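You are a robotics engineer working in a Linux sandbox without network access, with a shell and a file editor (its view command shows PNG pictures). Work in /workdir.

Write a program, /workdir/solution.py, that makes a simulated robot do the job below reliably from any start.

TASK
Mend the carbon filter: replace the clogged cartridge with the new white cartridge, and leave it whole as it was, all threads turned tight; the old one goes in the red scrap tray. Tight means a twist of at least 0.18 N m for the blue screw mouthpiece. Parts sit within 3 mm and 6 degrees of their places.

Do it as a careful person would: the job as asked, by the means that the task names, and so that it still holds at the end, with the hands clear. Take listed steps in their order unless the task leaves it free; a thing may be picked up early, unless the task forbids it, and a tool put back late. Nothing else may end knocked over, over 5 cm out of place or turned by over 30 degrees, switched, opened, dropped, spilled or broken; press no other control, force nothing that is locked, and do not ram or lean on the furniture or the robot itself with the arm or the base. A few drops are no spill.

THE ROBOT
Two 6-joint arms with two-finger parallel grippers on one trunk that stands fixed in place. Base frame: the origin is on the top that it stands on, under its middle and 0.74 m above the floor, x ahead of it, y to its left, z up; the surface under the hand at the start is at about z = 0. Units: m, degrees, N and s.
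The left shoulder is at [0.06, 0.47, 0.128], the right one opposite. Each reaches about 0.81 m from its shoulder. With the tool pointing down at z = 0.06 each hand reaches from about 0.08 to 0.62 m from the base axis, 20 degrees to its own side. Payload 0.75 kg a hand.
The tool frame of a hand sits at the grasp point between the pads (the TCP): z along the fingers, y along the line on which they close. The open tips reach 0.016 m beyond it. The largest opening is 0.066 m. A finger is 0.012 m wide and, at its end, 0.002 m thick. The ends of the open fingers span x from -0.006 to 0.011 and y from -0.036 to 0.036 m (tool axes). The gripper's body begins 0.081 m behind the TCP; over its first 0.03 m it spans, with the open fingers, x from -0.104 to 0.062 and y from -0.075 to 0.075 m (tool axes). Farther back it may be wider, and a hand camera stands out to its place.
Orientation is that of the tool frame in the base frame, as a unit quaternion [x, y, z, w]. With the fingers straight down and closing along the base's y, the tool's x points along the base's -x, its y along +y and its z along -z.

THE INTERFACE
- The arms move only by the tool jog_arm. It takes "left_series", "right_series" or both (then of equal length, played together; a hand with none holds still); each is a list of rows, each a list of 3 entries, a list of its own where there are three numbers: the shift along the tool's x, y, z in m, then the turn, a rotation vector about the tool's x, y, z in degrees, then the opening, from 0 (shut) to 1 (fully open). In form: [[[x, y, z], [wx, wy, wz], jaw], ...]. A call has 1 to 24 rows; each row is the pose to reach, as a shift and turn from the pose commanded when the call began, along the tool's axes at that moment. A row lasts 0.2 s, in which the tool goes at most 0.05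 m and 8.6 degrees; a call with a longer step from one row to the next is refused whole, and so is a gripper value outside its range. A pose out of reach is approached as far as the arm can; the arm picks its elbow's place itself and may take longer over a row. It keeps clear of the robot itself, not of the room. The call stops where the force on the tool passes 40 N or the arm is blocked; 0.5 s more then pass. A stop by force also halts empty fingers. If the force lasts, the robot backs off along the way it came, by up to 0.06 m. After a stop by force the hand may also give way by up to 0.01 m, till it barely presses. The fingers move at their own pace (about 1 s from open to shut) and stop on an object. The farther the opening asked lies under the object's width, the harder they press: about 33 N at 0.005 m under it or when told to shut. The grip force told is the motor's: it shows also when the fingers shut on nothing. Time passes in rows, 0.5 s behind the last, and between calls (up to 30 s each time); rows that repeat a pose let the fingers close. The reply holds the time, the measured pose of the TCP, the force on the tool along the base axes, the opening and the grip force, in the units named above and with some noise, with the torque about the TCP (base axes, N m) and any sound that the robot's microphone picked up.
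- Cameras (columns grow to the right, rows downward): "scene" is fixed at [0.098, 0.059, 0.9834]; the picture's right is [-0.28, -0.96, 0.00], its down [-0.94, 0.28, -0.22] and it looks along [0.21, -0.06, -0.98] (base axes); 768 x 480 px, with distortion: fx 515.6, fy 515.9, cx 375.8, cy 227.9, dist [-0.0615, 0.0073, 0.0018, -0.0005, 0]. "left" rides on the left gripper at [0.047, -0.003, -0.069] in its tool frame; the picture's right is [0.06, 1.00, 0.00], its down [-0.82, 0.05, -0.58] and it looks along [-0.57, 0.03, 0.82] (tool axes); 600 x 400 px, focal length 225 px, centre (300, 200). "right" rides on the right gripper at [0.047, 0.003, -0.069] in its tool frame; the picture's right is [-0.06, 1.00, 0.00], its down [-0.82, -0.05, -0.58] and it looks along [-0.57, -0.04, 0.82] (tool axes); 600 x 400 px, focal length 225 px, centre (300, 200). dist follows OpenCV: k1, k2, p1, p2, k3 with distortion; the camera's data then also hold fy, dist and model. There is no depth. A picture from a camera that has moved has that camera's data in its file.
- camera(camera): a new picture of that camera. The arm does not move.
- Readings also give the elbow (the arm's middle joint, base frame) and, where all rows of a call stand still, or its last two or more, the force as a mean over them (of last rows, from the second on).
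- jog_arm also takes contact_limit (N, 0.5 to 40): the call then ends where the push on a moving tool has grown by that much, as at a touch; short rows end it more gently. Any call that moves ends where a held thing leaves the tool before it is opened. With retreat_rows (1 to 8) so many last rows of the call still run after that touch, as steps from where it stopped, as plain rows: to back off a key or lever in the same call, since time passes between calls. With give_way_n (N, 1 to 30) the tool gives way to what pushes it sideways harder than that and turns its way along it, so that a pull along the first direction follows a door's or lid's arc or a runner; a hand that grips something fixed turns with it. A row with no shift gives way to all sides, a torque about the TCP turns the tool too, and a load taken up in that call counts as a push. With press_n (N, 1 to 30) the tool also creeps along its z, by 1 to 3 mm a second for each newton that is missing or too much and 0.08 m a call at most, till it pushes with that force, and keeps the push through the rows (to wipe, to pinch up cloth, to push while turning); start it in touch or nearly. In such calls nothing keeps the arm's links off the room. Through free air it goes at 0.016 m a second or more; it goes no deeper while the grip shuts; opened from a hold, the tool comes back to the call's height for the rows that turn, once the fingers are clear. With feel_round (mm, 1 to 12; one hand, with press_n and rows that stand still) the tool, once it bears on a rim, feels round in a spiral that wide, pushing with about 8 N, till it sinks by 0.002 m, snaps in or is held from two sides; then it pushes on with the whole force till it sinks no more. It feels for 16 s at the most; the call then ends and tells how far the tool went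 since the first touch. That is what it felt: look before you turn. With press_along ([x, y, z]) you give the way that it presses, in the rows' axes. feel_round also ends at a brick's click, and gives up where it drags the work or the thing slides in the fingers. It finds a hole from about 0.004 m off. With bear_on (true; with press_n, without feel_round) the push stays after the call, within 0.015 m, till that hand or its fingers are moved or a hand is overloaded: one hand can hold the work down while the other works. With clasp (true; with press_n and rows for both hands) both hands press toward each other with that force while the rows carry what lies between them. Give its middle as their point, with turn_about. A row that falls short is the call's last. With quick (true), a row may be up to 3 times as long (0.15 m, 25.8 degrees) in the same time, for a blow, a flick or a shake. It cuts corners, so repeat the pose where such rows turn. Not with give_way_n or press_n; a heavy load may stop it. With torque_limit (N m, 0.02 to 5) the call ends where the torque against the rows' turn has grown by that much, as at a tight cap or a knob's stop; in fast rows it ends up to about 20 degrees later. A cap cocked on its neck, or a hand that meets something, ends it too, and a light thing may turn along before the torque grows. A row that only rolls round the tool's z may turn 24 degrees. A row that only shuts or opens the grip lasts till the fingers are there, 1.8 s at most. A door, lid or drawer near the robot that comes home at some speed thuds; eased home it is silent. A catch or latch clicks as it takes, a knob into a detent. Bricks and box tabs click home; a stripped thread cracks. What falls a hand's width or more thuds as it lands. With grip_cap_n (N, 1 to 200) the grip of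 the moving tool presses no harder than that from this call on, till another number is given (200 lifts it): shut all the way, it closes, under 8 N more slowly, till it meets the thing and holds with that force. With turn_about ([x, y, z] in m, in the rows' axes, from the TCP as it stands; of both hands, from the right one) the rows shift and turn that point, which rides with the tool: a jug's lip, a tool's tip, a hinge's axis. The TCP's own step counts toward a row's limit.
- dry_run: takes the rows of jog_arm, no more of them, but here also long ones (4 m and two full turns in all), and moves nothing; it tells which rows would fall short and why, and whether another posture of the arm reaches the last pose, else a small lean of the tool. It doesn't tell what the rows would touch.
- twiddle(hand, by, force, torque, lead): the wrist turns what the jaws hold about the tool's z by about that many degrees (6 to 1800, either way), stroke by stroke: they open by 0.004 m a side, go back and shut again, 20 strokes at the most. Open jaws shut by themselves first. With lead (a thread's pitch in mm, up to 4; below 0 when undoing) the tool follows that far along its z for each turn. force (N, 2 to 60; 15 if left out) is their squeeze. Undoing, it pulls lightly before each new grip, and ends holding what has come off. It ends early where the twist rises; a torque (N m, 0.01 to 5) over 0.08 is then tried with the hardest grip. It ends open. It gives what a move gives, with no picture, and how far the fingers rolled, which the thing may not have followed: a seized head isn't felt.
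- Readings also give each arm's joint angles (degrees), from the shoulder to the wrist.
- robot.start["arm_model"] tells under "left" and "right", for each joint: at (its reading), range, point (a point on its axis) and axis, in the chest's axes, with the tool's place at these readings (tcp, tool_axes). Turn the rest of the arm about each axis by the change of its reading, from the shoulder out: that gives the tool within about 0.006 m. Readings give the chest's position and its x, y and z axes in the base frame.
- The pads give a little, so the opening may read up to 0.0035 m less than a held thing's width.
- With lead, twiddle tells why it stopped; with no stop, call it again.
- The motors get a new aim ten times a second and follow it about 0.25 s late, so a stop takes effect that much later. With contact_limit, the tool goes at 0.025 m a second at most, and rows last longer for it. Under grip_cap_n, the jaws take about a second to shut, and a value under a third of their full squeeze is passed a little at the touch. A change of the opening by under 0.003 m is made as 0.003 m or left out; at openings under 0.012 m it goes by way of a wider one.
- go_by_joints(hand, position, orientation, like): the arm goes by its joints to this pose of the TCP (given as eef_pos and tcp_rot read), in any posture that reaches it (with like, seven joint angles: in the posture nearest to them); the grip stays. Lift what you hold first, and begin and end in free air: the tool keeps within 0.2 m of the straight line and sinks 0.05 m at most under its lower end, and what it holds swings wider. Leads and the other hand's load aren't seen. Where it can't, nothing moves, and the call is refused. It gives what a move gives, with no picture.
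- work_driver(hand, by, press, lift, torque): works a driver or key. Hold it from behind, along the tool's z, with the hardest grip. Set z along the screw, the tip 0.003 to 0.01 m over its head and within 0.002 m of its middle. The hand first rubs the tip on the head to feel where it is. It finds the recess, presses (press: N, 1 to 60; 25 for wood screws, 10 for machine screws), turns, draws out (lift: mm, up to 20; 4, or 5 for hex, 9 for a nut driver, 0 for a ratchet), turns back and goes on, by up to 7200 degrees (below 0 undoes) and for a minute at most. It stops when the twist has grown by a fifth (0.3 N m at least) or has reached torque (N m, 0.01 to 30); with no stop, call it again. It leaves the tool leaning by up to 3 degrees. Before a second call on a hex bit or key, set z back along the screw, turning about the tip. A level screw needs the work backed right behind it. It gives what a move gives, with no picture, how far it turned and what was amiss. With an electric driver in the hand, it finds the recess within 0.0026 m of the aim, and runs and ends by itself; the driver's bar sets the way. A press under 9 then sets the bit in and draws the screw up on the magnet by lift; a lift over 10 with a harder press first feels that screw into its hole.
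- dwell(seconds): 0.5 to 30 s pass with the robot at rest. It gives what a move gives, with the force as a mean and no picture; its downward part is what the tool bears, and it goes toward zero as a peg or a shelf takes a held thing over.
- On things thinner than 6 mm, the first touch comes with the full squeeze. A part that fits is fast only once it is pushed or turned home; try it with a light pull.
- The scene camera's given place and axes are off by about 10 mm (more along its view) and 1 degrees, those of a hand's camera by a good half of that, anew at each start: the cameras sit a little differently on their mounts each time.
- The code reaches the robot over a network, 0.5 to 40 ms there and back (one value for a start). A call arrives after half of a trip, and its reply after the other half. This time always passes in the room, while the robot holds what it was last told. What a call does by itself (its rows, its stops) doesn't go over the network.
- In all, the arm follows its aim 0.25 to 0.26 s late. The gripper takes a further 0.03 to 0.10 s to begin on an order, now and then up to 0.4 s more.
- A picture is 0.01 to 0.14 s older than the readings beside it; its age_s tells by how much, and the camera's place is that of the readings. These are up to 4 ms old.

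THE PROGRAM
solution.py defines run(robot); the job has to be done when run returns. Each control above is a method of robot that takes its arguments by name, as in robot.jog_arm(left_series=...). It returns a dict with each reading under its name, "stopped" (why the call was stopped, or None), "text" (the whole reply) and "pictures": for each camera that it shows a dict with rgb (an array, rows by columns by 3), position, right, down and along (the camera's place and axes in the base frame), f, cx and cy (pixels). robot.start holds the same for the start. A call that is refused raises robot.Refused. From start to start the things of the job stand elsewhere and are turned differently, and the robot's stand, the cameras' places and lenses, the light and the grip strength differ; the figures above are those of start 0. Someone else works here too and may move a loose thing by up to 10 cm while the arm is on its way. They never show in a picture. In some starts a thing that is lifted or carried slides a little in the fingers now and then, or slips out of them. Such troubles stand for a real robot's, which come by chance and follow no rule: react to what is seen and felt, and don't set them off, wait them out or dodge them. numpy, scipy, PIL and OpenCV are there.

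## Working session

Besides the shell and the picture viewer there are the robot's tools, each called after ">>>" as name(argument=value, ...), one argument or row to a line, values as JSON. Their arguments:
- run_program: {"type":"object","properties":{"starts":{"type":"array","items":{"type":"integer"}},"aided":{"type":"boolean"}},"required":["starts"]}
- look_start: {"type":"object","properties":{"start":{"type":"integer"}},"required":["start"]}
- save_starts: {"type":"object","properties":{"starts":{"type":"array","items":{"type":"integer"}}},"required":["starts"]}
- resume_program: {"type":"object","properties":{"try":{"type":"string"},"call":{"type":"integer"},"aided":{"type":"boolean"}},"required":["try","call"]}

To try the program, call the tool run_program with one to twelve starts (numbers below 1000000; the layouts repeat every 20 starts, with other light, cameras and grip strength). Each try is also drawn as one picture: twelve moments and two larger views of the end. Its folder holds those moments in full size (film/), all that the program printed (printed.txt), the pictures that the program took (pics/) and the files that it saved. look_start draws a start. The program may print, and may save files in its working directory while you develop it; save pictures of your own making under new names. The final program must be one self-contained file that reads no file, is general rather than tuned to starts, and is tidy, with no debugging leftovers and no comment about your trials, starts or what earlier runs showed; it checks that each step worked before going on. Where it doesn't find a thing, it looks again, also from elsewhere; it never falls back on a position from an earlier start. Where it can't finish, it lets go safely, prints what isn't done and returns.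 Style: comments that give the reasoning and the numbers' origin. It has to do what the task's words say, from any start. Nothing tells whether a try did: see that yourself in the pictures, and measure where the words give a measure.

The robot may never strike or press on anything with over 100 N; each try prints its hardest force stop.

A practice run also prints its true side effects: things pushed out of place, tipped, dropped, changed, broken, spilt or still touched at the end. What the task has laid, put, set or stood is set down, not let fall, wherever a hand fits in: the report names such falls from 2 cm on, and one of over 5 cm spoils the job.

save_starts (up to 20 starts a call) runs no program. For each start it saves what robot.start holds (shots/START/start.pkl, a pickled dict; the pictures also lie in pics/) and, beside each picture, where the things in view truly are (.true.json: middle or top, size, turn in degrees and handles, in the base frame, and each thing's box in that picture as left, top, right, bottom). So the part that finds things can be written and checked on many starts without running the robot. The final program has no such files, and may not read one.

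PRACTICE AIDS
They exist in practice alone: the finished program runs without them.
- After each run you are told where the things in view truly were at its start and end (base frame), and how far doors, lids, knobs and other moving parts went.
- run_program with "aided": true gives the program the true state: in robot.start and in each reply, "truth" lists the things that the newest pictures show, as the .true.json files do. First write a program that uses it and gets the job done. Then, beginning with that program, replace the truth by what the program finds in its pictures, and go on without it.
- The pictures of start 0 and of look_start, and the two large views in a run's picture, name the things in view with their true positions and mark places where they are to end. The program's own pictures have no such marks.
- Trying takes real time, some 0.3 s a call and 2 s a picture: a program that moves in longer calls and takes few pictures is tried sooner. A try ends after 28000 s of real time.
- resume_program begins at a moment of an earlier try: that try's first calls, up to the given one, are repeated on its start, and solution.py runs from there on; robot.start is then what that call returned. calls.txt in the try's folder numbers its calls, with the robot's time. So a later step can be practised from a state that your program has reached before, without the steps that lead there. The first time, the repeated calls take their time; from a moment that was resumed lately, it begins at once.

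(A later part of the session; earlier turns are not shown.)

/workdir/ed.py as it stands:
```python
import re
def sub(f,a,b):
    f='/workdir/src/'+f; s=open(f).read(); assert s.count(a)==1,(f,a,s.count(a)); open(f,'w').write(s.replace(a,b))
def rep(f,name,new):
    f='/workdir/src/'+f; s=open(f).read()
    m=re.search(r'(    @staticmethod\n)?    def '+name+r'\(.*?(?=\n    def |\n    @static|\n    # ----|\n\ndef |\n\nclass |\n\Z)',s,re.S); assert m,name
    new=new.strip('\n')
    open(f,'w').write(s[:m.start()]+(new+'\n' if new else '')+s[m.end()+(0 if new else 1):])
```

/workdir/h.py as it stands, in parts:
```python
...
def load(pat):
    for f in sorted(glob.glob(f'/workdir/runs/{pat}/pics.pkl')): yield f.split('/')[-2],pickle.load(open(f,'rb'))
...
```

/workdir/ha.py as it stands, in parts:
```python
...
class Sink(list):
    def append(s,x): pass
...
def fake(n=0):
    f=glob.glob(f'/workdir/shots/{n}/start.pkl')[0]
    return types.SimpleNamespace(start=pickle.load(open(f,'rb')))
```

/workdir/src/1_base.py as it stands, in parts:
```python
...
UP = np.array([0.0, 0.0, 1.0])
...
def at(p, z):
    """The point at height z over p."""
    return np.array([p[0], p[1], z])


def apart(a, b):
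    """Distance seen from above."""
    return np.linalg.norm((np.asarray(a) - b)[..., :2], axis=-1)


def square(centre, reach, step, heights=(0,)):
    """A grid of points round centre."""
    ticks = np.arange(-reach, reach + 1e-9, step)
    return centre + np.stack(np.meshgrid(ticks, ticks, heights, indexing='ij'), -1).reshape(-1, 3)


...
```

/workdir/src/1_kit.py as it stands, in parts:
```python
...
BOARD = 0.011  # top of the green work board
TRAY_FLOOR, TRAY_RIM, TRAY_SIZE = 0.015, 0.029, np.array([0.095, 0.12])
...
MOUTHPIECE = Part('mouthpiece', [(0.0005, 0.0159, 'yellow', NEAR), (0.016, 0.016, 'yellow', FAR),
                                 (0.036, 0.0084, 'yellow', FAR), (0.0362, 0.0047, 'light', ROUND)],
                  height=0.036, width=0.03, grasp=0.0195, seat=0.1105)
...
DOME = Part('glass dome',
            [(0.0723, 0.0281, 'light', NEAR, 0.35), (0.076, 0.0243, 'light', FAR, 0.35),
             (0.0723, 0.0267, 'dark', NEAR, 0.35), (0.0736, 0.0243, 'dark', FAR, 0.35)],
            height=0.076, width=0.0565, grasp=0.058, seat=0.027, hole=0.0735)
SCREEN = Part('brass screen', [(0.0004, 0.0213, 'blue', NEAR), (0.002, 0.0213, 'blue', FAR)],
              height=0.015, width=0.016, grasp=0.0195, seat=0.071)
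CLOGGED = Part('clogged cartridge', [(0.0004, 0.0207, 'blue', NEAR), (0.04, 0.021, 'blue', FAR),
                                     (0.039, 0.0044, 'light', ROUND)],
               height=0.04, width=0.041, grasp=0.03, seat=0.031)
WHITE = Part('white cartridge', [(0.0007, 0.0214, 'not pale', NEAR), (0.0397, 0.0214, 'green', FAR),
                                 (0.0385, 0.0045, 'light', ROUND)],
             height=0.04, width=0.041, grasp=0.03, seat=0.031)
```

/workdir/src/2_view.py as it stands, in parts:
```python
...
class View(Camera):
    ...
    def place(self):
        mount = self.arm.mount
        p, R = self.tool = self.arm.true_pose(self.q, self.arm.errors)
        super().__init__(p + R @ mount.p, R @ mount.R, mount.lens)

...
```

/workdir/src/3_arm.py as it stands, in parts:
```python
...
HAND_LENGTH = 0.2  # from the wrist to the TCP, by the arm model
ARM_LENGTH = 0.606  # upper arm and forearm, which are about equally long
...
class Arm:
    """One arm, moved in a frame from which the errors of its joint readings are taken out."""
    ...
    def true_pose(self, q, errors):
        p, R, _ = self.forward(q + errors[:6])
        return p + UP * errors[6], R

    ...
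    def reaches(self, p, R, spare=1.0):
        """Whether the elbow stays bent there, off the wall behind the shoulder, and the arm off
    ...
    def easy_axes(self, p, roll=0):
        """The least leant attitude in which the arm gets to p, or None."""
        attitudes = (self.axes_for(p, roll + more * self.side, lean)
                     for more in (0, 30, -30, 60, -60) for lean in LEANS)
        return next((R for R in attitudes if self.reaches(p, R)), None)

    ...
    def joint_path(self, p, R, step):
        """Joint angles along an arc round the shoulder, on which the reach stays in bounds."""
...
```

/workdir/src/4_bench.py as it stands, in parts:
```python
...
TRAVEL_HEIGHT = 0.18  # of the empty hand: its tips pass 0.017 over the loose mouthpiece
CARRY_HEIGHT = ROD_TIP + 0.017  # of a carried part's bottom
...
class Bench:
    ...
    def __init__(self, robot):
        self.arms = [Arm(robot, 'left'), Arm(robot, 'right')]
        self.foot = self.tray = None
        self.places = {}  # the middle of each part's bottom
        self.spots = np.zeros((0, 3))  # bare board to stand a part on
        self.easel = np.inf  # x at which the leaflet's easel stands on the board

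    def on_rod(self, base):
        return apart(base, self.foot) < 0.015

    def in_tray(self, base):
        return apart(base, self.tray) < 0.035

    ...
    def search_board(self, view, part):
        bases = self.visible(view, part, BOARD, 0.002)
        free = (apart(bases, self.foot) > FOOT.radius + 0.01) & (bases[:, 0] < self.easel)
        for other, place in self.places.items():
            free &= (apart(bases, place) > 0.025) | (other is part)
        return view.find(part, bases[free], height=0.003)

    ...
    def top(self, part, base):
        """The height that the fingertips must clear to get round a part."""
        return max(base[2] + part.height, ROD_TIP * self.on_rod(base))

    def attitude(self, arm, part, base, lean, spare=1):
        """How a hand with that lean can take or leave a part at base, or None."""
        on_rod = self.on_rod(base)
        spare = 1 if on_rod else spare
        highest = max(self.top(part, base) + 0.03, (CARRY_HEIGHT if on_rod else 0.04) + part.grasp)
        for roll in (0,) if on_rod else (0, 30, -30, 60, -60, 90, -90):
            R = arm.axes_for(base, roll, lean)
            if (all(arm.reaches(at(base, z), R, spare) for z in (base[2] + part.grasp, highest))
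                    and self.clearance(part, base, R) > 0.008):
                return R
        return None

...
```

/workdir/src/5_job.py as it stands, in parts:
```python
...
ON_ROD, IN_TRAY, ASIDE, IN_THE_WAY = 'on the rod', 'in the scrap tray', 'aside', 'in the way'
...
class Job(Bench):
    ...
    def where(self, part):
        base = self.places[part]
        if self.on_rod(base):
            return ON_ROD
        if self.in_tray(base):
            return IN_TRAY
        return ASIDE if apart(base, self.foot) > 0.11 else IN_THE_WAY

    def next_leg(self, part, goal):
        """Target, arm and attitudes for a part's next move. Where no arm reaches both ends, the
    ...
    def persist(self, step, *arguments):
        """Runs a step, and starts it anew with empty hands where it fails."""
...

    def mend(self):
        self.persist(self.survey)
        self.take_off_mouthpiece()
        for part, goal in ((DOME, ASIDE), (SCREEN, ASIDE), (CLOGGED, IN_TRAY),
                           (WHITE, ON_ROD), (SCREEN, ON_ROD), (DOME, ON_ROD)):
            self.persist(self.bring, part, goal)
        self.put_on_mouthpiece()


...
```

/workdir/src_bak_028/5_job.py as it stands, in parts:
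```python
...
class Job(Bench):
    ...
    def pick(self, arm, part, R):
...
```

>>> run_program(
  starts=[112,115,116,117,118,119,100,101,103,113],
  aided=true,
)

```text
start 112: the program ran to its end; ended at 2054 s after 1388 calls; force stops 0; side effects: none; picture: runs/034_start112/film.png
truly, at the start (base frame, m): white cartridge middle [0.143, -0.208, 0.031], turned -71.0 degrees; glass filter dome middle [0.255, 0.002, 0.065], turned -90.0 degrees; blue screw mouthpiece middle [0.255, 0.002, 0.121], turned -90.0 degrees; scrap top [0.215, 0.237, 0.015], turned -90.0 degrees; red scrap tray middle [0.215, 0.237, 0.02], turned -90.0 degrees; steel filter foot middle [0.266, 0.002, 0.064], turned -90.0 degrees; filter leaflet middle [0.522, 0.002, 0.144], turned -90.0 degrees; green work board middle [0.365, 0.002, 0.006], turned -90.0 degrees
truly, at the end (base frame, m): glass filter dome middle [0.254, 0.004, 0.065], turned -92.0 degrees; blue screw mouthpiece middle [0.254, 0.003, 0.121], turned -3.0 degrees; clogged cartridge middle [0.214, 0.234, 0.035], turned -79.0 degrees; scrap top [0.215, 0.237, 0.015], turned -90.0 degrees; red scrap tray middle [0.215, 0.237, 0.02], turned -90.0 degrees; filter leaflet middle [0.522, 0.002, 0.144], turned -90.0 degrees; green work board middle [0.365, 0.002, 0.006], turned -90.0 degrees; steel filter foot middle [0.265, 0.003, 0.064], turned -92.0 degrees
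The filter is mended.

start 115: the program ran to its end; ended at 1843 s after 1295 calls; force stops 0; side effects: none; picture: runs/034_start115/film.png
truly, at the start (base frame, m): white cartridge middle [0.279, -0.201, 0.031], turned 66.0 degrees; glass filter dome middle [0.305, -0.048, 0.065], turned -90.0 degrees; blue screw mouthpiece middle [0.305, -0.048, 0.121], turned -90.0 degrees; scrap top [0.265, 0.187, 0.015], turned -90.0 degrees; steel filter foot middle [0.316, -0.048, 0.064], turned -90.0 degrees; red scrap tray middle [0.265, 0.187, 0.02], turned -90.0 degrees; green work board middle [0.415, -0.048, 0.006], turned -90.0 degrees; filter leaflet middle [0.572, -0.048, 0.144], turned -90.0 degrees
truly, at the end (base frame, m): brass filter screen middle [0.305, -0.049, 0.079], turned -102.0 degrees; glass filter dome middle [0.304, -0.047, 0.065], turned -96.0 degrees; blue screw mouthpiece middle [0.305, -0.049, 0.121], turned -126.0 degrees; clogged cartridge middle [0.266, 0.187, 0.035], turned -78.0 degrees; scrap top [0.265, 0.187, 0.015], turned -90.0 degrees; red scrap tray middle [0.265, 0.187, 0.02], turned -90.0 degrees; steel filter foot middle [0.316, -0.05, 0.064], turned -95.0 degrees; filter leaflet middle [0.572, -0.048, 0.144], turned -90.0 degrees; green work board middle [0.415, -0.048, 0.006], turned -90.0 degrees
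The filter is mended.

start 116: the program ran to its end; ended at 1741 s after 1235 calls; force stops 0; side effects: none; picture: runs/034_start116/film.png
truly, at the start (base frame, m): white cartridge middle [0.185, -0.125, 0.031], turned -34.0 degrees; glass filter dome middle [0.305, 0.052, 0.065], turned -90.0 degrees; blue screw mouthpiece middle [0.305, 0.052, 0.121], turned -90.0 degrees; scrap top [0.265, 0.287, 0.015], turned -90.0 degrees; red scrap tray middle [0.265, 0.287, 0.02], turned -90.0 degrees; steel filter foot middle [0.316, 0.052, 0.064], turned -90.0 degrees; green work board middle [0.415, 0.052, 0.006], turned -90.0 degrees; filter leaflet middle [0.572, 0.052, 0.144], turned -90.0 degrees
truly, at the end (base frame, m): glass filter dome middle [0.304, 0.052, 0.065], turned -91.0 degrees; blue screw mouthpiece middle [0.305, 0.052, 0.121], turned -12.0 degrees; clogged cartridge middle [0.264, 0.286, 0.035], turned -78.0 degrees; scrap top [0.265, 0.287, 0.015], turned -90.0 degrees; red scrap tray middle [0.265, 0.287, 0.02], turned -90.0 degrees; steel filter foot middle [0.316, 0.052, 0.064], turned -92.0 degrees; filter leaflet middle [0.572, 0.052, 0.144], turned -90.0 degrees; green work board middle [0.415, 0.052, 0.006], turned -90.0 degrees
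The filter is mended.

start 117: the program ran to its end; ended at 2264 s after 1469 calls; force stops 0; side effects: none; picture: runs/034_start117/film.png
truly, at the start (base frame, m): white cartridge middle [0.321, -0.284, 0.031], turned 95.0 degrees; glass filter dome middle [0.305, 0.002, 0.065], turned -90.0 degrees; blue screw mouthpiece middle [0.305, 0.002, 0.121], turned -90.0 degrees; scrap top [0.265, 0.237, 0.015], turned -90.0 degrees; red scrap tray middle [0.265, 0.237, 0.02], turned -90.0 degrees; steel filter foot middle [0.316, 0.002, 0.064], turned -90.0 degrees; green work board middle [0.415, 0.002, 0.006], turned -90.0 degrees; filter leaflet middle [0.572, 0.002, 0.144], turned -90.0 degrees
truly, at the end (base frame, m): white cartridge middle [0.303, 0.001, 0.051], turned 121.0 degrees; brass filter screen middle [0.303, 0.002, 0.079], turned -86.0 degrees; glass filter dome middle [0.305, 0.002, 0.065], turned -92.0 degrees; blue screw mouthpiece middle [0.304, 0.001, 0.121], turned 5.0 degrees; clogged cartridge middle [0.266, 0.234, 0.035], turned -76.0 degrees; scrap top [0.265, 0.237, 0.015], turned -90.0 degrees; red scrap tray middle [0.265, 0.237, 0.02], turned -90.0 degrees; filter leaflet middle [0.572, 0.002, 0.144], turned -90.0 degrees; steel filter foot middle [0.315, 0.001, 0.064], turned -91.0 degrees; green work board middle [0.415, 0.002, 0.006], turned -90.0 degrees
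The filter is mended.

start 118: the program ran to its end; ended at 1881 s after 1288 calls; force stops 0; side effects: none; picture: runs/034_start118/film.png
truly, at the start (base frame, m): white cartridge middle [0.245, -0.18, 0.031], turned 103.0 degrees; glass filter dome middle [0.305, 0.002, 0.065], turned -90.0 degrees; blue screw mouthpiece middle [0.305, 0.002, 0.121], turned -90.0 degrees; scrap top [0.265, 0.237, 0.015], turned -90.0 degrees; steel filter foot middle [0.316, 0.002, 0.064], turned -90.0 degrees; red scrap tray middle [0.265, 0.237, 0.02], turned -90.0 degrees; green work board middle [0.415, 0.002, 0.006], turned -90.0 degrees; filter leaflet middle [0.572, 0.002, 0.144], turned -90.0 degrees
truly, at the end (base frame, m): glass filter dome middle [0.305, 0.004, 0.065], turned -90.0 degrees; blue screw mouthpiece middle [0.305, 0.003, 0.121], turned 110.0 degrees; clogged cartridge middle [0.267, 0.237, 0.035], turned -75.0 degrees; scrap top [0.265, 0.237, 0.015], turned -90.0 degrees; red scrap tray middle [0.265, 0.237, 0.02], turned -90.0 degrees; filter leaflet middle [0.572, 0.002, 0.144], turned -90.0 degrees; steel filter foot middle [0.316, 0.003, 0.064], turned -90.0 degrees; green work board middle [0.415, 0.002, 0.006], turned -90.0 degrees
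The filter is mended.

start 119: the program ran to its end; ended at 1972 s after 1329 calls; force stops 0; side effects: none; picture: runs/034_start119/film.png
truly, at the start (base frame, m): white cartridge middle [0.374, -0.102, 0.031], turned 123.0 degrees; glass filter dome middle [0.305, 0.052, 0.065], turned -90.0 degrees; blue screw mouthpiece middle [0.305, 0.052, 0.121], turned -90.0 degrees; scrap top [0.265, 0.287, 0.015], turned -90.0 degrees; steel filter foot middle [0.316, 0.052, 0.064], turned -90.0 degrees; red scrap tray middle [0.265, 0.287, 0.02], turned -90.0 degrees; green work board middle [0.415, 0.052, 0.006], turned -90.0 degrees; filter leaflet middle [0.572, 0.052, 0.144], turned -90.0 degrees
truly, at the end (base frame, m): glass filter dome middle [0.305, 0.051, 0.065], turned -89.0 degrees; blue screw mouthpiece middle [0.305, 0.051, 0.121], turned -172.0 degrees; clogged cartridge middle [0.265, 0.286, 0.035], turned -61.0 degrees; scrap top [0.265, 0.287, 0.015], turned -90.0 degrees; red scrap tray middle [0.265, 0.287, 0.02], turned -90.0 degrees; filter leaflet middle [0.572, 0.052, 0.144], turned -90.0 degrees; steel filter foot middle [0.316, 0.051, 0.064], turned -91.0 degrees; green work board middle [0.415, 0.052, 0.006], turned -90.0 degrees
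Starting a step anew: the white cartridge is not where it was.
The filter is mended.

start 100: the program ran to its end; ended at 924 s after 681 calls; force stops 0; side effects: none; picture: runs/034_start100/film.png
truly, at the start (base frame, m): white cartridge middle [0.273, -0.193, 0.031], turned 171.0 degrees; glass filter dome middle [0.355, 0.052, 0.065], turned -90.0 degrees; blue screw mouthpiece middle [0.355, 0.052, 0.121], turned -90.0 degrees; scrap top [0.315, 0.287, 0.015], turned -90.0 degrees; red scrap tray middle [0.315, 0.287, 0.02], turned -90.0 degrees; steel filter foot middle [0.366, 0.052, 0.064], turned -90.0 degrees; green work board middle [0.465, 0.052, 0.006], turned -90.0 degrees; filter leaflet middle [0.622, 0.052, 0.144], turned -90.0 degrees
truly, at the end (base frame, m): white cartridge middle [0.487, 0.044, 0.031], turned 138.0 degrees; brass filter screen middle [0.255, -0.027, 0.019], turned -92.0 degrees; glass filter dome middle [0.393, 0.173, 0.049], turned -76.0 degrees; blue screw mouthpiece middle [0.295, 0.163, 0.029], turned 6.0 degrees; clogged cartridge middle [0.315, 0.283, 0.035], turned -72.0 degrees; scrap top [0.315, 0.287, 0.015], turned -90.0 degrees; red scrap tray middle [0.315, 0.287, 0.02], turned -90.0 degrees; steel filter foot middle [0.366, 0.052, 0.064], turned -90.0 degrees; green work board middle [0.465, 0.052, 0.006], turned -90.0 degrees; filter leaflet middle [0.622, 0.052, 0.144], turned -90.0 degrees
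Starting a step anew: a move of the right arm was refused: row 1 steps farther than a row can; nothing moved.
Starting a step anew: a place is out of reach of the right arm.
Starting a step anew: a place is out of reach of the right arm.
Starting a step anew: a place is out of reach of the right arm.
Starting a step anew: a place is out of reach of the right arm.
Starting a step anew: a place is out of reach of the right arm.
Not done: after 6 tries a place is out of reach of the right arm.
Starting a step anew: a place is out of reach of the right arm.
Starting a step anew: a place is out of reach of the right arm.

start 101: the program ran to its end; ended at 2058 s after 1360 calls; force stops 0; side effects: none; picture: runs/034_start101/film.png
truly, at the start (base frame, m): white cartridge middle [0.228, -0.262, 0.031], turned -54.0 degrees; glass filter dome middle [0.255, 0.002, 0.065], turned -90.0 degrees; blue screw mouthpiece middle [0.255, 0.002, 0.121], turned -90.0 degrees; scrap top [0.215, 0.237, 0.015], turned -90.0 degrees; steel filter foot middle [0.266, 0.002, 0.064], turned -90.0 degrees; filter leaflet middle [0.522, 0.002, 0.144], turned -90.0 degrees; green work board middle [0.365, 0.002, 0.006], turned -90.0 degrees; red scrap tray middle [0.215, 0.237, 0.02], turned -90.0 degrees
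truly, at the end (base frame, m): glass filter dome middle [0.255, 0.003, 0.065], turned -95.0 degrees; blue screw mouthpiece middle [0.254, 0.003, 0.121], turned -134.0 degrees; clogged cartridge middle [0.216, 0.238, 0.035], turned -76.0 degrees; scrap top [0.215, 0.237, 0.015], turned -90.0 degrees; red scrap tray middle [0.215, 0.237, 0.02], turned -90.0 degrees; filter leaflet middle [0.522, 0.002, 0.144], turned -90.0 degrees; green work board middle [0.365, 0.002, 0.006], turned -90.0 degrees; steel filter foot middle [0.265, 0.002, 0.064], turned -94.0 degrees
The filter is mended.

start 103: the program ran to its end; ended at 2213 s after 1424 calls; force stops 0; side effects: none; picture: runs/034_start103/film.png
truly, at the start (base frame, m): white cartridge middle [0.344, -0.114, 0.031], turned -151.0 degrees; glass filter dome middle [0.305, 0.052, 0.065], turned -90.0 degrees; blue screw mouthpiece middle [0.305, 0.052, 0.121], turned -90.0 degrees; scrap top [0.265, 0.287, 0.015], turned -90.0 degrees; steel filter foot middle [0.316, 0.052, 0.064], turned -90.0 degrees; green work board middle [0.415, 0.052, 0.006], turned -90.0 degrees; red scrap tray middle [0.265, 0.287, 0.02], turned -90.0 degrees; filter leaflet middle [0.572, 0.052, 0.144], turned -90.0 degrees
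truly, at the end (base frame, m): glass filter dome middle [0.309, 0.051, 0.065], turned -93.0 degrees; blue screw mouthpiece middle [0.309, 0.051, 0.121], turned 1.0 degrees; clogged cartridge middle [0.268, 0.286, 0.035], turned -72.0 degrees; scrap top [0.265, 0.287, 0.015], turned -90.0 degrees; red scrap tray middle [0.265, 0.287, 0.02], turned -90.0 degrees; filter leaflet middle [0.572, 0.052, 0.144], turned -90.0 degrees; steel filter foot middle [0.32, 0.05, 0.064], turned -94.0 degrees; green work board middle [0.415, 0.052, 0.006], turned -90.0 degrees
The filter is mended.

start 113: the program ran to its end; ended at 2310 s after 1510 calls; force stops 0; side effects: none; picture: runs/034_start113/film.png
truly, at the start (base frame, m): white cartridge middle [0.127, -0.202, 0.031], turned 10.0 degrees; glass filter dome middle [0.255, 0.002, 0.065], turned -90.0 degrees; blue screw mouthpiece middle [0.255, 0.002, 0.121], turned -90.0 degrees; scrap top [0.215, 0.237, 0.015], turned -90.0 degrees; red scrap tray middle [0.215, 0.237, 0.02], turned -90.0 degrees; filter leaflet middle [0.522, 0.002, 0.144], turned -90.0 degrees; steel filter foot middle [0.266, 0.002, 0.064], turned -90.0 degrees; green work board middle [0.365, 0.002, 0.006], turned -90.0 degrees
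truly, at the end (base frame, m): glass filter dome middle [0.253, 0.005, 0.065], turned -92.0 degrees; blue screw mouthpiece middle [0.254, 0.004, 0.121], turned -135.0 degrees; clogged cartridge middle [0.216, 0.234, 0.035], turned -74.0 degrees; scrap top [0.215, 0.237, 0.015], turned -90.0 degrees; red scrap tray middle [0.215, 0.237, 0.02], turned -90.0 degrees; filter leaflet middle [0.522, 0.002, 0.144], turned -90.0 degrees; green work board middle [0.365, 0.002, 0.006], turned -90.0 degrees; steel filter foot middle [0.265, 0.003, 0.064], turned -92.0 degrees
Starting a step anew: the white cartridge is not where it was.
The filter is mended.
```

```bash
cd /workdir; python3 rep.py 034; grep -n -E "BRING|RETRY|survey|STOP" runs/034_start100/log.txt | cut -c1-260; tail -30 runs/034_start100/log.txt | cut -c1-240
```

```text
034_start100 legs 6 creeps 33 entered [] filled 28.5
       RETRY a move of the right arm was refused: row 1 steps farther than a row can; nothing moved [(872.9, ([0.3765, 0.3268, 0.247 ])), (872.1, ([0.4856, 0.0449, 0.0892]))]
       RETRY a place is out of reach of the right arm [(875.5, ([0.3763, 0.3257, 0.2465])), (877.4, ([0.487 , 0.0471, 0.0984]))]
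       RETRY a place is out of reach of the right arm [(880.0, ([0.3761, 0.3248, 0.246 ])), (881.9, ([0.4887, 0.0495, 0.1129]))]
       RETRY a place is out of reach of the right arm [(884.5, ([0.3767, 0.3241, 0.2459])), (886.4, ([0.4893, 0.0498, 0.1155]))]
       RETRY a place is out of reach of the right arm [(889.0, ([0.377 , 0.3236, 0.2458])), (890.9, ([0.4901, 0.0505, 0.1196]))]
       RETRY a place is out of reach of the right arm [(893.5, ([0.3768, 0.323 , 0.2461])), (895.4, ([0.4908, 0.0513, 0.1261]))]
       RETRY a place is out of reach of the right arm [(898.0, ([0.3775, 0.3222, 0.2461])), (899.9, ([0.4915, 0.0522, 0.1301]))]
       RETRY a place is out of reach of the right arm [(902.5, ([0.3775, 0.322 , 0.2462])), (904.4, ([0.4917, 0.0526, 0.1359]))]
034_start101 legs 8 creeps 117 entered [-6.3 -9.4 -6.4 -5.9] [0.26 0.39] [0.3] filled 31.5
       CAUGHT white cartridge 0.05118931679145583
034_start103 legs 8 creeps 142 entered [-7.5 -6.9 -7.5 -5.5] [0.2  0.25 0.31 0.35] [0.39] filled 28.1
        hand white cartridge 0.56 0.69 SLID [-2.9 -0.3 2.1] [ 2.1 0.4 -0.3]
034_start112 legs 8 creeps 119 entered [-10.2  -7.   -6.   -5.4] [0.22 0.28 0.34] [0.28 0.38] filled 25.4
034_start113 legs 9 creeps 133 entered [-3.1 -7.5 -7.4 -5.8] [0.26 0.29 0.33] [0.23 0.33 0.36] filled 26.4
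       look_for white cartridge [0.3335 0.0782 0.22 ] [ 0.1109 -0.2055 0.0089] 0.79
       RETRY the white cartridge is not where it was [(968.2, ([0.379 , 0.3256, 0.2465])), (1024.1, ([ 0.12 , -0.2044, 0.0386]))]
       look_for white cartridge [ 0.1185 -0.2028 0.18 ] [ 0.1211 -0.2037 0.0127] 0.73
034_start115 legs 8 creeps 96 entered [-6.6 -6.6 -6.7 -5.3] [0.26 0.34] [0.28 0.16 0.16 0.23 0.27 0.37] filled 30.2
034_start116 legs 8 creeps 82 entered [-11.   -6.6  -7.9  -5.3] [0.19 0.23 0.29 0.32] [0.34] filled 25.6
034_start117 legs 8 creeps 141 entered [-8.2 -6.3 -7.6 -5.7] [0.22 0.21 0.21 0.09 0.19 0.28 0.33] [0.29 0.42] filled 25.1
034_start118 legs 8 creeps 101 entered [-6.1 -7.4 -7.3 -5.3] [0.2  0.22 0.27 0.33] [0.36] filled 36.9
034_start119 legs 9 creeps 106 entered [-8.2 -7.4 -6.4 -6. ] [0.18 0.24 0.32 0.34] [0.27 0.2  0.01 0.2  0.32 0.44] filled 27.4
       RETRY the white cartridge is not where it was [(695.4, ([0.3791, 0.3279, 0.2435])), (702.2, ([ 0.3752, -0.0965, 0.0821]))]
       look_for white cartridge [ 0.2975 -0.0392 0.22 ] [ 0.277 -0.1011 0.0105] 0.78
       CAUGHT white cartridge 0.023013343654442388
        hand brass screen 0.74 1.0 SLID [ 0.6 -0.1 6.6] [-1.1 -0.4 0.2]
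       CAUGHT brass screen 0.03280020827458498
entered 36 xy 50/90/100 [0.6 1.5 2. ] z [-11.   -8.2  -6.6  -5.3  -3.1] q 
foot 320 xy 50/90/100 [0.4 1.2 2.6] z [0. 0. 0. 0. 0.] q [40. 46. 60.]
lower 83 xy 50/90/100 [0.9 1.8 6.3] z [-1.3 -0.4  0.1  0.9 51.2] q 
place 108 xy 50/90/100 [ 0.4  2.1 13.9] z [-1.1 -0.8 -0.2  0.5  1. ] q [ 0.  80.7 96.5]
settle n [ 2.  8. 14.] angle [0.4 0.8 1.7]
42:survey [0.3516 0.0498 0.011 ] tray [0.3137 0.2851 0.015 ] 0.95 white [ 0.2691 -0.194   0.0093] 0.98 easel 0.5265954418688399 1155
101:BRING mouthpiece aside left [0.351  0.0496 0.1105] [0.2916 0.1598 0.011 ] t 453.4 lean 0.0 roll [np.float64(0.0), np.float64(0.0)]
111:BRING glass dome aside left [0.3511 0.0491 0.027 ] [0.3916 0.1698 0.011 ] t 498.4 lean 0.0 roll [np.float64(-0.0), np.float64(0.0)]
120:BRING brass screen aside left [0.351  0.0492 0.071 ] [ 0.2516 -0.0302  0.011 ] t 597.6 lean 0.0 roll [np.float64(0.0), np.float64(-0.0)]
129:BRING clogged cartridge in the scrap tray left [0.3515 0.0492 0.031 ] [0.3137 0.2851 0.015 ] t 651.6 lean 0.0 roll [np.float64(-0.0), np.float64(-0.0)]
140:BRING white cartridge on the rod right [ 0.2691 -0.194   0.011 ] [0.4816 0.0398 0.011 ] t 74.5 lean 30.0 roll [np.float64(30.0), np.float64(0.0)]
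152:BRING white cartridge on the rod left [0.4835 0.0424 0.011 ] [0.3514 0.0492 0.031 ] t 736.5 lean 14.0 roll [np.float64(-0.0), np.float64(-0.0)]
153:RETRY a move of the right arm was refused: row 1 steps farther than a row can; nothing moved [(872.9, array([0.3765, 0.3268, 0.247 ])), (872.1, array([0.4856, 0.0449, 0.0892]))]
154:RETRY a place is out of reach of the right arm [(875.5, array([0.3763, 0.3257, 0.2465])), (877.4, array([0.487 , 0.0471, 0.0984]))]
155:RETRY a place is out of reach of the right arm [(880.0, array([0.3761, 0.3248, 0.246 ])), (881.9, array([0.4887, 0.0495, 0.1129]))]
156:RETRY a place is out of reach of the right arm [(884.5, array([0.3767, 0.3241, 0.2459])), (886.4, array([0.4893, 0.0498, 0.1155]))]
157:RETRY a place is out of reach of the right arm [(889.0, array([0.377 , 0.3236, 0.2458])), (890.9, array([0.4901, 0.0505, 0.1196]))]
158:RETRY a place is out of reach of the right arm [(893.5, array([0.3768, 0.323 , 0.2461])), (895.4, array([0.4908, 0.0513, 0.1261]))]
159:RETRY a place is out of reach of the right arm [(898.0, array([0.3775, 0.3222, 0.2461])), (899.9, array([0.4915, 0.0522, 0.1301]))]
160:RETRY a place is out of reach of the right arm [(902.5, array([0.3775, 0.322 , 0.2462])), (904.4, array([0.4917, 0.0526, 0.1359]))]
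  settle 0 [-0.6 -1.2 -1.5] [-0.7 -1.2 -1.6] 0.23
  settle 1 [ 0.9  0.2 -1.7] [ 0.3  0.4 -1.2] 0.32
  held clogged cartridge 0.041 0.63 [-0.3  0.1 -0.1] [-0.4  0.2 30.6]
  tray [ 0.2 -0.6  0. ] 0.95
  hand clogged cartridge 0.75 0.75  [ 0.1 -0.  -0.1] [-0.1  0.   0. ]
  hand clogged cartridge 0.51 0.54  [-0.1  0.  -0.3] [ 0.2 -0.   0. ]
  lower clogged cartridge [-2.3 -4.2 -0.3]
  tray [ 0.4 -0.5  0. ] 0.98
  filled 28.5
BRING white cartridge on the rod right [ 0.2691 -0.194   0.011 ] [0.4816 0.0398 0.011 ] t 74.5 lean 30.0 roll [np.float64(30.0), np.float64(0.0)]
  place white cartridge [-1.1 -0.  -1.1] 0.94
  settle 8 [ 2.2 -2.4  1.5] [ 0.4 -0.9 -0.2] 1.54
  place white cartridge [-0.6 -0.2 -0.5] 0.68
  settle 1 [ 0.1 -1.2  1.9] [-0.   0.2  2.1] 0.58
  held white cartridge 0.041 0.68 [-0.1  0.  -0.2] [-0.2 -0.3 27.8]
  hand white cartridge 0.43 0.53  [-0.   0.   0.3] [ 0.4 -0.  -0.2]
  hand white cartridge 0.43 0.52  [0.  0.  0.2] [ 0.5  0.  -0.3]
  lower white cartridge [3.2 5.4 7.7]
  hand white cartridge 0.42 0.51  [-0.   0.1  0.3] [ 0.4 -0.  -0.2]
  lower white cartridge [1.4 2.3 1.4]
  place white cartridge [ 1.9  2.5 -0.5] 0.74
BRING white cartridge on the rod left [0.4835 0.0424 0.011 ] [0.3514 0.0492 0.031 ] t 736.5 lean 14.0 roll [np.float64(-0.0), np.float64(-0.0)]
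RETRY a move of the right arm was refused: row 1 steps farther than a row can; nothing moved [(872.9, array([0.3765, 0.3268, 0.247 ])), (872.1, array([0.4856, 0.0449, 0.0892]))]
RETRY a place is out of reach of the right arm [(875.5, array([0.3763, 0.3257, 0.2465])), (877.4, array([0.487 , 0.0471, 0.0984]))]
RETRY a place is out of reach of the right arm [(880.0, array([0.3761, 0.3248, 0.246 ])), (881.9, array([0.4887, 0.0495, 0.1129]))]
RETRY a place is out of reach of the right arm [(884.5, array([0.3767, 0.3241, 0.2459])), (886.4, array([0.4893, 0.0498, 0.1155]))]
RETRY a place is out of reach of the right arm [(889.0, array([0.377 , 0.3236, 0.2458])), (890.9, array([0.4901, 0.0505, 0.1196]))]
RETRY a place is out of reach of the right arm [(893.5, array([0.3768, 0.323 , 0.2461])), (895.4, array([0.4908, 0.0513, 0.1261]))]
RETRY a place is out of reach of the right arm [(898.0, array([0.3775, 0.3222, 0.2461])), (899.9, array([0.4915, 0.0522, 0.1301]))]
RETRY a place is out of reach of the right arm [(902.5, array([0.3775, 0.322 , 0.2462])), (904.4, array([0.4917, 0.0526, 0.1359]))]
```

View /workdir/runs/034_start100/film.png

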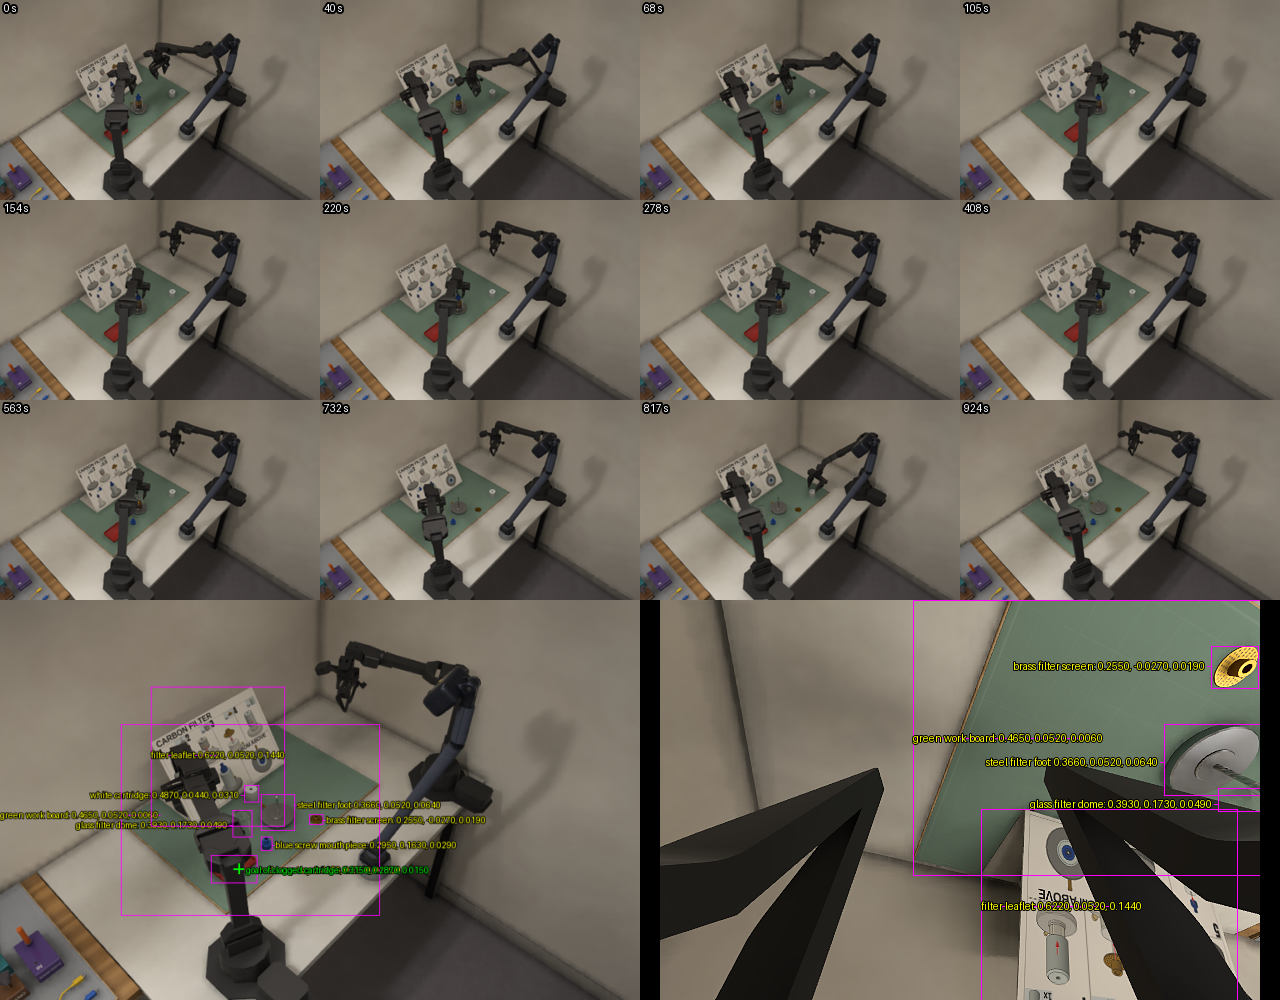

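```bash
cd /workdir && cat ha.py; ls shots | tr '\n' ' '; python3 - <<'E'
import pickle,json,glob
t=json.load(open(glob.glob('shots/0/**/*scene*.true.json',recursive=True)[0]))
for x in (t if isinstance(t,list) else t.get('things',t)): print({k:v for k,v in x.items() if k!='box'})
E
```

```text
import pickle,numpy as np,glob,sys,types
np.set_printoptions(suppress=True,precision=2,linewidth=220)
for f in ['1_base','1_kit','2_view','3_arm','4_bench','5_job']: exec(''.join(l for l in open(f'/workdir/src/{f}.py') if '#DEV' not in l))
import collections
class Sink(list):
    def append(s,x): pass
READS=Sink();MOVES=Sink();CREEP=Sink()
def log(*a): pass
def mm(x): return (np.asarray(x)*1000).round(1)
def fake(n=0):
    f=glob.glob(f'/workdir/shots/{n}/start.pkl')[0]
    return types.SimpleNamespace(start=pickle.load(open(f,'rb')))
0 1 10 11 12 13 14 15 16 17 18 19 2 3 4 5 6 7 8 9 {'name': 'white cartridge', 'centre': [0.273, -0.193, 0.031], 'size': [0.042, 0.042, 0.04], 'yaw': 171.0, 'tilt': 0, 'foot_top_z': [0.011, 0.051]}
{'name': 'glass filter dome', 'centre': [0.355, 0.052, 0.065], 'size': [0.058, 0.056, 0.076], 'yaw': -90.0, 'tilt': 0, 'foot_top_z': [0.027, 0.103]}
{'name': 'blue screw mouthpiece', 'centre': [0.355, 0.052, 0.121], 'size': [0.032, 0.03, 0.036], 'yaw': -90.0, 'tilt': 0, 'foot_top_z': [0.103, 0.139]}
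{'name': 'scrap', 'top': [0.315, 0.287, 0.015], 'size': [0.114, 0.089], 'yaw': -90.0}
{'name': 'steel filter foot', 'centre': [0.366, 0.052, 0.064], 'size': [0.11, 0.13, 0.105], 'yaw': -90.0, 'tilt': 0, 'foot_top_z': [0.011, 0.116]}
{'name': 'red scrap tray', 'centre': [0.315, 0.287, 0.02], 'size': [0.12, 0.095, 0.018], 'yaw': -90.0, 'tilt': 0, 'foot_top_z': [0.011, 0.029]}
{'name': 'green work board', 'centre': [0.465, 0.052, 0.006], 'size': [0.72, 0.52, 0.011], 'yaw': -90.0, 'tilt': 0, 'foot_top_z': [0.0, 0.011]}
{'name': 'filter leaflet', 'centre': [0.622, 0.052, 0.144], 'size': [0.42, 0.193, 0.265], 'yaw': -90.0, 'tilt': 0, 'foot_top_z': [0.011, 0.276]}
```

```bash
cd /workdir && cat > t30.py <<'E'
from ha import *
P=pickle.load(open('runs/034_start100/pics.pkl','rb')); M=pickle.load(open('runs/034_start100/misc.pkl','rb'))
last=[p for p in P if p['arm']=='right'][-1]
a=Arm(fake(0),'right'); a.errors=last['errors']; a.place(last['q'])
print(a.p,np.degrees(a.q),np.degrees(a.errors))
p=at(a.p,0.18); print(a.reaches(p,a.R,0),a.easy_axes(p))
R=a.easy_axes(p)
if R is not None:
  for q in a.joint_path(p,R,0.025): print(np.degrees(q),a.true_pose(q,a.errors)[0]*1000)
E
python3 t30.py; python3 -c "
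import cv2
cv2.imwrite('v/m.png',cv2.imread('runs/034_start100/bare.png'))"
```

```text
[0.49 0.04 0.09] [50.75 48.67 45.1  -0.2  52.85  1.53] [-0.14  0.14 -0.19 -0.68  2.26 -0.96 -0.08]
False [[-0.52 -0.77  0.37]
 [-0.62  0.64  0.45]
 [-0.59 -0.   -0.81]]
[50.7  47.16 44.01  0.02 54.25  1.38] [485.6   44.58 111.82]
[50.65 45.95 42.35  0.24 55.92  1.23] [485.6   44.58 134.55]
[50.6  45.1  40.04  0.46 57.89  1.06] [485.6   44.58 157.27]
[50.54 44.68 36.91  0.69 60.24  0.9 ] [485.6   44.58 180.  ]
```

View /workdir/v/m.png

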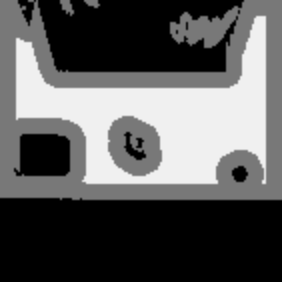

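```bash
cd /workdir && cat > t31.py <<'E'
from ha import *
import json,time
def setup(n,rng=None):
    j=Job(fake(n))
    T={t['name']:t for t in json.load(open(glob.glob(f'shots/{n}/**/*scene*.true.json',recursive=True)[0]))}
    b=np.array(T['green work board']['centre']); f=at(b-[0.11,0,0],BOARD)
    if 'white cartridge' in T: w=at(T['white cartridge']['centre'],BOARD)
    else:
        for g in glob.glob(f'shots/{n}/**/*.true.json',recursive=True):
            for t in json.load(open(g)):
                if t['name']=='white cartridge': w=at(t['centre'],BOARD)
    j.foot=f; j.tray=at(f+[-0.04,0.235,0],TRAY_FLOOR); j.easel=f[0]+0.175
    s=square(f,0.35,0.01); o=s-f
    ok=(o[:,0]>-0.108)&(np.abs(o[:,1])<0.318)&((o[:,0]<0.135)|(np.abs(o[:,1])>0.26))&(apart(s,w)>0.065)&~((np.abs(o[:,0]+0.04)<0.09)&(np.abs(o[:,1]-0.235)<0.102))
    j.spots=s[ok]
    j.places={p:at(f,p.seat) for p in (MOUTHPIECE,DOME,SCREEN,CLOGGED)}; j.places[WHITE]=w
    return j
def desc(arm,part,base,R):
    p=base+UP*part.grasp
    st=np.linalg.norm(p-HAND_LENGTH*R[:,2]-arm.shoulder)/ARM_LENGTH
    return st
def sim(j,verbose=True):
    out=[]
    if hasattr(j,'keep_room'): j.keep_room()
    for part,goal in ((MOUTHPIECE,ASIDE),(DOME,ASIDE),(SCREEN,ASIDE),(CLOGGED,IN_TRAY),(WHITE,ON_ROD),(SCREEN,ON_ROD),(DOME,ON_ROD),(MOUTHPIECE,ON_ROD)):
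        while j.where(part)!=goal:
            t,arm,h,th=j.next_leg(part,goal)
            lean=np.degrees(np.arccos(-h[2,2]))
            hi=[arm.easy_axes(at(x,TRAVEL_HEIGHT)) is not None for x in (j.places[part],t)]
            out.append(f"{part.name[:2]}:{arm.name[0].upper()}{lean:.0f}{'' if all(hi) else '!'}"+('' if j.on_rod(t) or j.in_tray(t) else f"({(t-j.foot)[0]*100:.0f},{(t-j.foot)[1]*100:.0f})"))
            j.places[part]=t
    return ' '.join(out)
if __name__=='__main__':
    for n in range(20):
        j=setup(n); t=time.time()
        try: print(n,j.foot[:2],((j.places[WHITE]-j.foot)[:2]*100).round(),sim(j),round(time.time()-t,1))
        except Trouble as e: print(n,'TROUBLE',e)
E
python3 t31.py
```

```text
Traceback (most recent call last):
  File "/workdir/t31.py", line 35, in <module>
    j=setup(n); t=time.time()
  File "/workdir/t31.py", line 5, in setup
    T={t['name']:t for t in json.load(open(glob.glob(f'shots/{n}/**/*scene*.true.json',recursive=True)[0]))}
       ~^^^^^^^^
TypeError: string indices must be integers, not 'str'
```

```bash
cd /workdir && python3 - <<'E'
import json,glob
t=json.load(open(glob.glob('shots/0/**/*scene*.true.json',recursive=True)[0])); print(type(t), list(t)[:5])
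E
sed -i "s/json.load(open(glob.glob(f'shots\/{n}\/\*\*\/\*scene\*.true.json',recursive=True)\[0\]))}/json.load(open(glob.glob(f'shots\/{n}\/**\/*scene*.true.json',recursive=True)[0]))['things']}/; s/for t in json.load(open(g)):/for t in json.load(open(g))['things']:/" t31.py && python3 t31.py
```

```text
<class 'dict'> ['time_s', 'things']
0 [0.36 0.05] [ -8. -24.] mo:L0(-6,11) gl:L0(4,12) br:L0(-10,-8) cl:L0 wh:R0(-1,-13) wh:L14 br:L0 gl:L0 mo:L0 16.6
1 [0.26 0.  ] [ -3. -26.] mo:L0(-6,11) gl:L0(4,12) br:R14(-10,-8) cl:L0 wh:R2 br:R14 gl:L0 mo:L0 0.0
2 [0.26 0.  ] [ -0. -22.] mo:L0(-6,11) gl:L0(4,12) br:R14(-10,-8) cl:L0 wh:R0 br:R14 gl:L0 mo:L0 0.0
3 [0.3  0.05] [  4. -17.] mo:L0(-6,11) gl:L0(4,12) br:L10(-10,-8) cl:L0 wh:R10 br:R10 gl:L0 mo:L0 0.0
4 [ 0.3  -0.05] [ -5. -26.] mo:R0(-6,-11) gl:R0(4,-12) br:L8(-10,8) cl:L10 wh:R6 br:L8 gl:R0 mo:R0 0.0
5 [0.3  0.05] [ -4. -29.] mo:L0(-6,11) gl:L0(4,12) br:L10(-10,-8) cl:L0 wh:R10 br:R10 gl:L0 mo:L0 0.0
6 [ 0.3  -0.05] [ -6. -18.] mo:R0(-9,-9) gl:R0(2,-13) br:L8(-10,8) cl:L10 wh:R0 br:L8 gl:R0 mo:R0 0.0
7 [0.26 0.  ] [ -3. -29.] mo:L0(-6,11) gl:L0(4,12) br:R14(-10,-8) cl:L0 wh:R8 br:R14 gl:L0 mo:L0 0.0
8 [ 0.3  -0.05] [-11. -20.] mo:R0(-6,-11) gl:R0(4,-12) br:L8(-10,8) cl:L10 wh:R4 br:L8 gl:R0 mo:R0 0.0
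9 [0.26 0.  ] [-11. -22.] mo:L0(-6,11) gl:L0(4,12) br:R14(-10,-8) cl:L0 wh:R4 br:R14 gl:L0 mo:L0 0.0
10 [0.36 0.05] [  1. -20.] mo:L0(-6,11) gl:L0(4,12) br:L0(-10,-8) cl:L0 wh:R0(-1,-13) wh:L14 br:L0 gl:L0 mo:L0 16.7
11 [0.36 0.  ] [  6. -19.] mo:L6(-6,11) gl:L8(4,12) br:R4(-10,-8) cl:L4 wh:R6 br:R4 gl:L8 mo:L6 0.0
12 [0.26 0.  ] [-11. -21.] mo:L0(-6,11) gl:L0(4,12) br:R14(-10,-8) cl:L0 wh:R4 br:R14 gl:L0 mo:L0 0.0
13 [0.26 0.  ] [-13. -20.] mo:L0(-6,11) gl:L0(4,12) br:R14(-10,-8) cl:L0 wh:R10 br:R14 gl:L0 mo:L0 0.1
14 [ 0.36 -0.1 ] [ -9. -18.] mo:R0(-10,-8) gl:R0(0,-13) br:R0(-10,8) cl:R8(0,13) cl:L0 wh:R0 br:R0 gl:R0 mo:R0 0.0
15 [ 0.3  -0.05] [ -3. -15.] mo:R0(-10,-8) gl:R12(-10,8) br:R0(6,-11) cl:L10 wh:R0 br:R0 gl:R12 mo:R0 0.0
16 [0.3  0.05] [-12. -18.] mo:L0(-6,11) gl:L0(4,12) br:L10(-10,-8) cl:L0 wh:R10 br:R10 gl:L0 mo:L0 0.0
17 [0.3 0. ] [  2. -29.] mo:L0(-6,11) gl:L0(4,12) br:R0(-10,-8) cl:L0 wh:R0 br:R0 gl:L0 mo:L0 0.0
18 [0.3 0. ] [ -6. -18.] mo:L0(-6,11) gl:L0(4,12) br:R0(-10,-8) cl:L0 wh:R0 br:R0 gl:L0 mo:L0 0.0
19 [0.3  0.05] [  7. -15.] mo:L0(-6,11) gl:L0(4,12) br:L10(-10,-8) cl:L0 wh:R10 br:R10 gl:L0 mo:L0 0.0
```

```bash
cd /workdir && python3 - <<'E'
from ed import *
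sub('4_bench.py','''        self.easel = np.inf  # x at which''','''        self.reserved = {}  # spots that are kept free for a part
        self.easel = np.inf  # x at which''')
sub('4_bench.py','''        for other, place in self.places.items():
            free &= (apart(self.spots, place) > 0.095) | (other is part)
''','''        for other, place in [*self.places.items(), *self.reserved.items()]:
            free &= (apart(self.spots, place) > 0.095) | (other is part)
''')
sub('5_job.py','''    def mend(self):
        self.persist(self.survey)
''','''    def keep_room(self):
        """Where the white cartridge has to change hands, few spots will do; it gets first pick."""
        self.reserved[WHITE] = self.next_leg(WHITE, ON_ROD)[0]

    def mend(self):
        self.persist(self.survey)
        self.keep_room()
''')
sub('4_bench.py','''        highest = max(self.top(part, base) + 0.03, (CARRY_HEIGHT if on_rod else 0.04) + part.grasp)
''','''        highest = max(self.top(part, base) + 0.03, (CARRY_HEIGHT if on_rod else 0.04) + part.grasp)
        if not on_rod and arm.easy_axes(at(base, TRAVEL_HEIGHT + 0.02)) is None:
            return None  # the hand could not get away from there
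''')
E
python3 t31.py
```

```text
0 [0.36 0.05] [ -8. -24.] mo:L0(-6,11) gl:L0(4,12) br:L0(12,4) cl:L0 wh:R0(-10,-8) wh:L0 br:L0 gl:L0 mo:L0 13.7
1 [0.26 0.  ] [ -3. -26.] mo:L0(-6,11) gl:L0(4,12) br:R14(-10,-8) cl:L0 wh:R2 br:R14 gl:L0 mo:L0 0.3
2 [0.26 0.  ] [ -0. -22.] mo:L0(-6,11) gl:L0(4,12) br:R14(-10,-8) cl:L0 wh:R0 br:R14 gl:L0 mo:L0 0.2
3 [0.3  0.05] [  4. -17.] mo:L0(-6,11) gl:L0(4,12) br:L10(-10,-8) cl:L0 wh:R10 br:R10 gl:L0 mo:L0 0.1
4 [ 0.3  -0.05] [ -5. -26.] mo:R0(-6,-11) gl:R0(4,-12) br:L8(-10,8) cl:L10 wh:R6 br:L8 gl:R0 mo:R0 0.2
5 [0.3  0.05] [ -4. -29.] mo:L0(-6,11) gl:L0(4,12) br:L10(-10,-8) cl:L0 wh:R10 br:R10 gl:L0 mo:L0 0.3
6 [ 0.3  -0.05] [ -6. -18.] mo:R0(-9,-9) gl:R0(2,-13) br:L8(-10,8) cl:L10 wh:R0 br:L8 gl:R0 mo:R0 0.2
7 [0.26 0.  ] [ -3. -29.] mo:L0(-6,11) gl:L0(4,12) br:R14(-10,-8) cl:L0 wh:R8 br:R14 gl:L0 mo:L0 0.4
8 [ 0.3  -0.05] [-11. -20.] mo:R0(-6,-11) gl:R0(4,-12) br:L8(-10,8) cl:L10 wh:R4 br:L8 gl:R0 mo:R0 0.2
9 [0.26 0.  ] [-11. -22.] mo:L0(-6,11) gl:L0(4,12) br:R14(-10,-8) cl:L0 wh:R4 br:R14 gl:L0 mo:L0 0.3
10 [0.36 0.05] [  1. -20.] mo:L0(-6,11) gl:L0(4,12) br:L0(12,4) cl:L0 wh:R0(-10,-8) wh:L0 br:L0 gl:L0 mo:L0 12.5
11 [0.36 0.  ] [  6. -19.] mo:L6(-6,11) gl:L8(4,12) br:R4(-10,-8) cl:L4 wh:R6 br:R4 gl:L8 mo:L6 0.2
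12 [0.26 0.  ] [-11. -21.] mo:L0(-6,11) gl:L0(4,12) br:R14(-10,-8) cl:L0 wh:R4 br:R14 gl:L0 mo:L0 0.3
13 [0.26 0.  ] [-13. -20.] mo:L0(-6,11) gl:L0(4,12) br:R14(-10,-8) cl:L0 wh:R10 br:R14 gl:L0 mo:L0 0.5
14 [ 0.36 -0.1 ] [ -9. -18.] mo:R0(-10,-8) gl:R0(0,-13) br:R0(-10,8) cl:R8(0,13) cl:L0 wh:R0 br:R0 gl:R0 mo:R0 0.1
15 [ 0.3  -0.05] [ -3. -15.] mo:R0(-10,-8) gl:R12(-10,8) br:R0(6,-11) cl:L10 wh:R0 br:R0 gl:R12 mo:R0 0.2
16 [0.3  0.05] [-12. -18.] mo:L0(-6,11) gl:L0(4,12) br:L10(-10,-8) cl:L0 wh:R10 br:R10 gl:L0 mo:L0 0.2
17 [0.3 0. ] [  2. -29.] mo:L0(-6,11) gl:L0(4,12) br:R0(-10,-8) cl:L0 wh:R0 br:R0 gl:L0 mo:L0 0.0
18 [0.3 0. ] [ -6. -18.] mo:L0(-6,11) gl:L0(4,12) br:R0(-10,-8) cl:L0 wh:R0 br:R0 gl:L0 mo:L0 0.0
19 [0.3  0.05] [  7. -15.] mo:L0(-6,11) gl:L0(4,12) br:L10(-10,-8) cl:L0 wh:R10 br:R10 gl:L0 mo:L0 0.1
```

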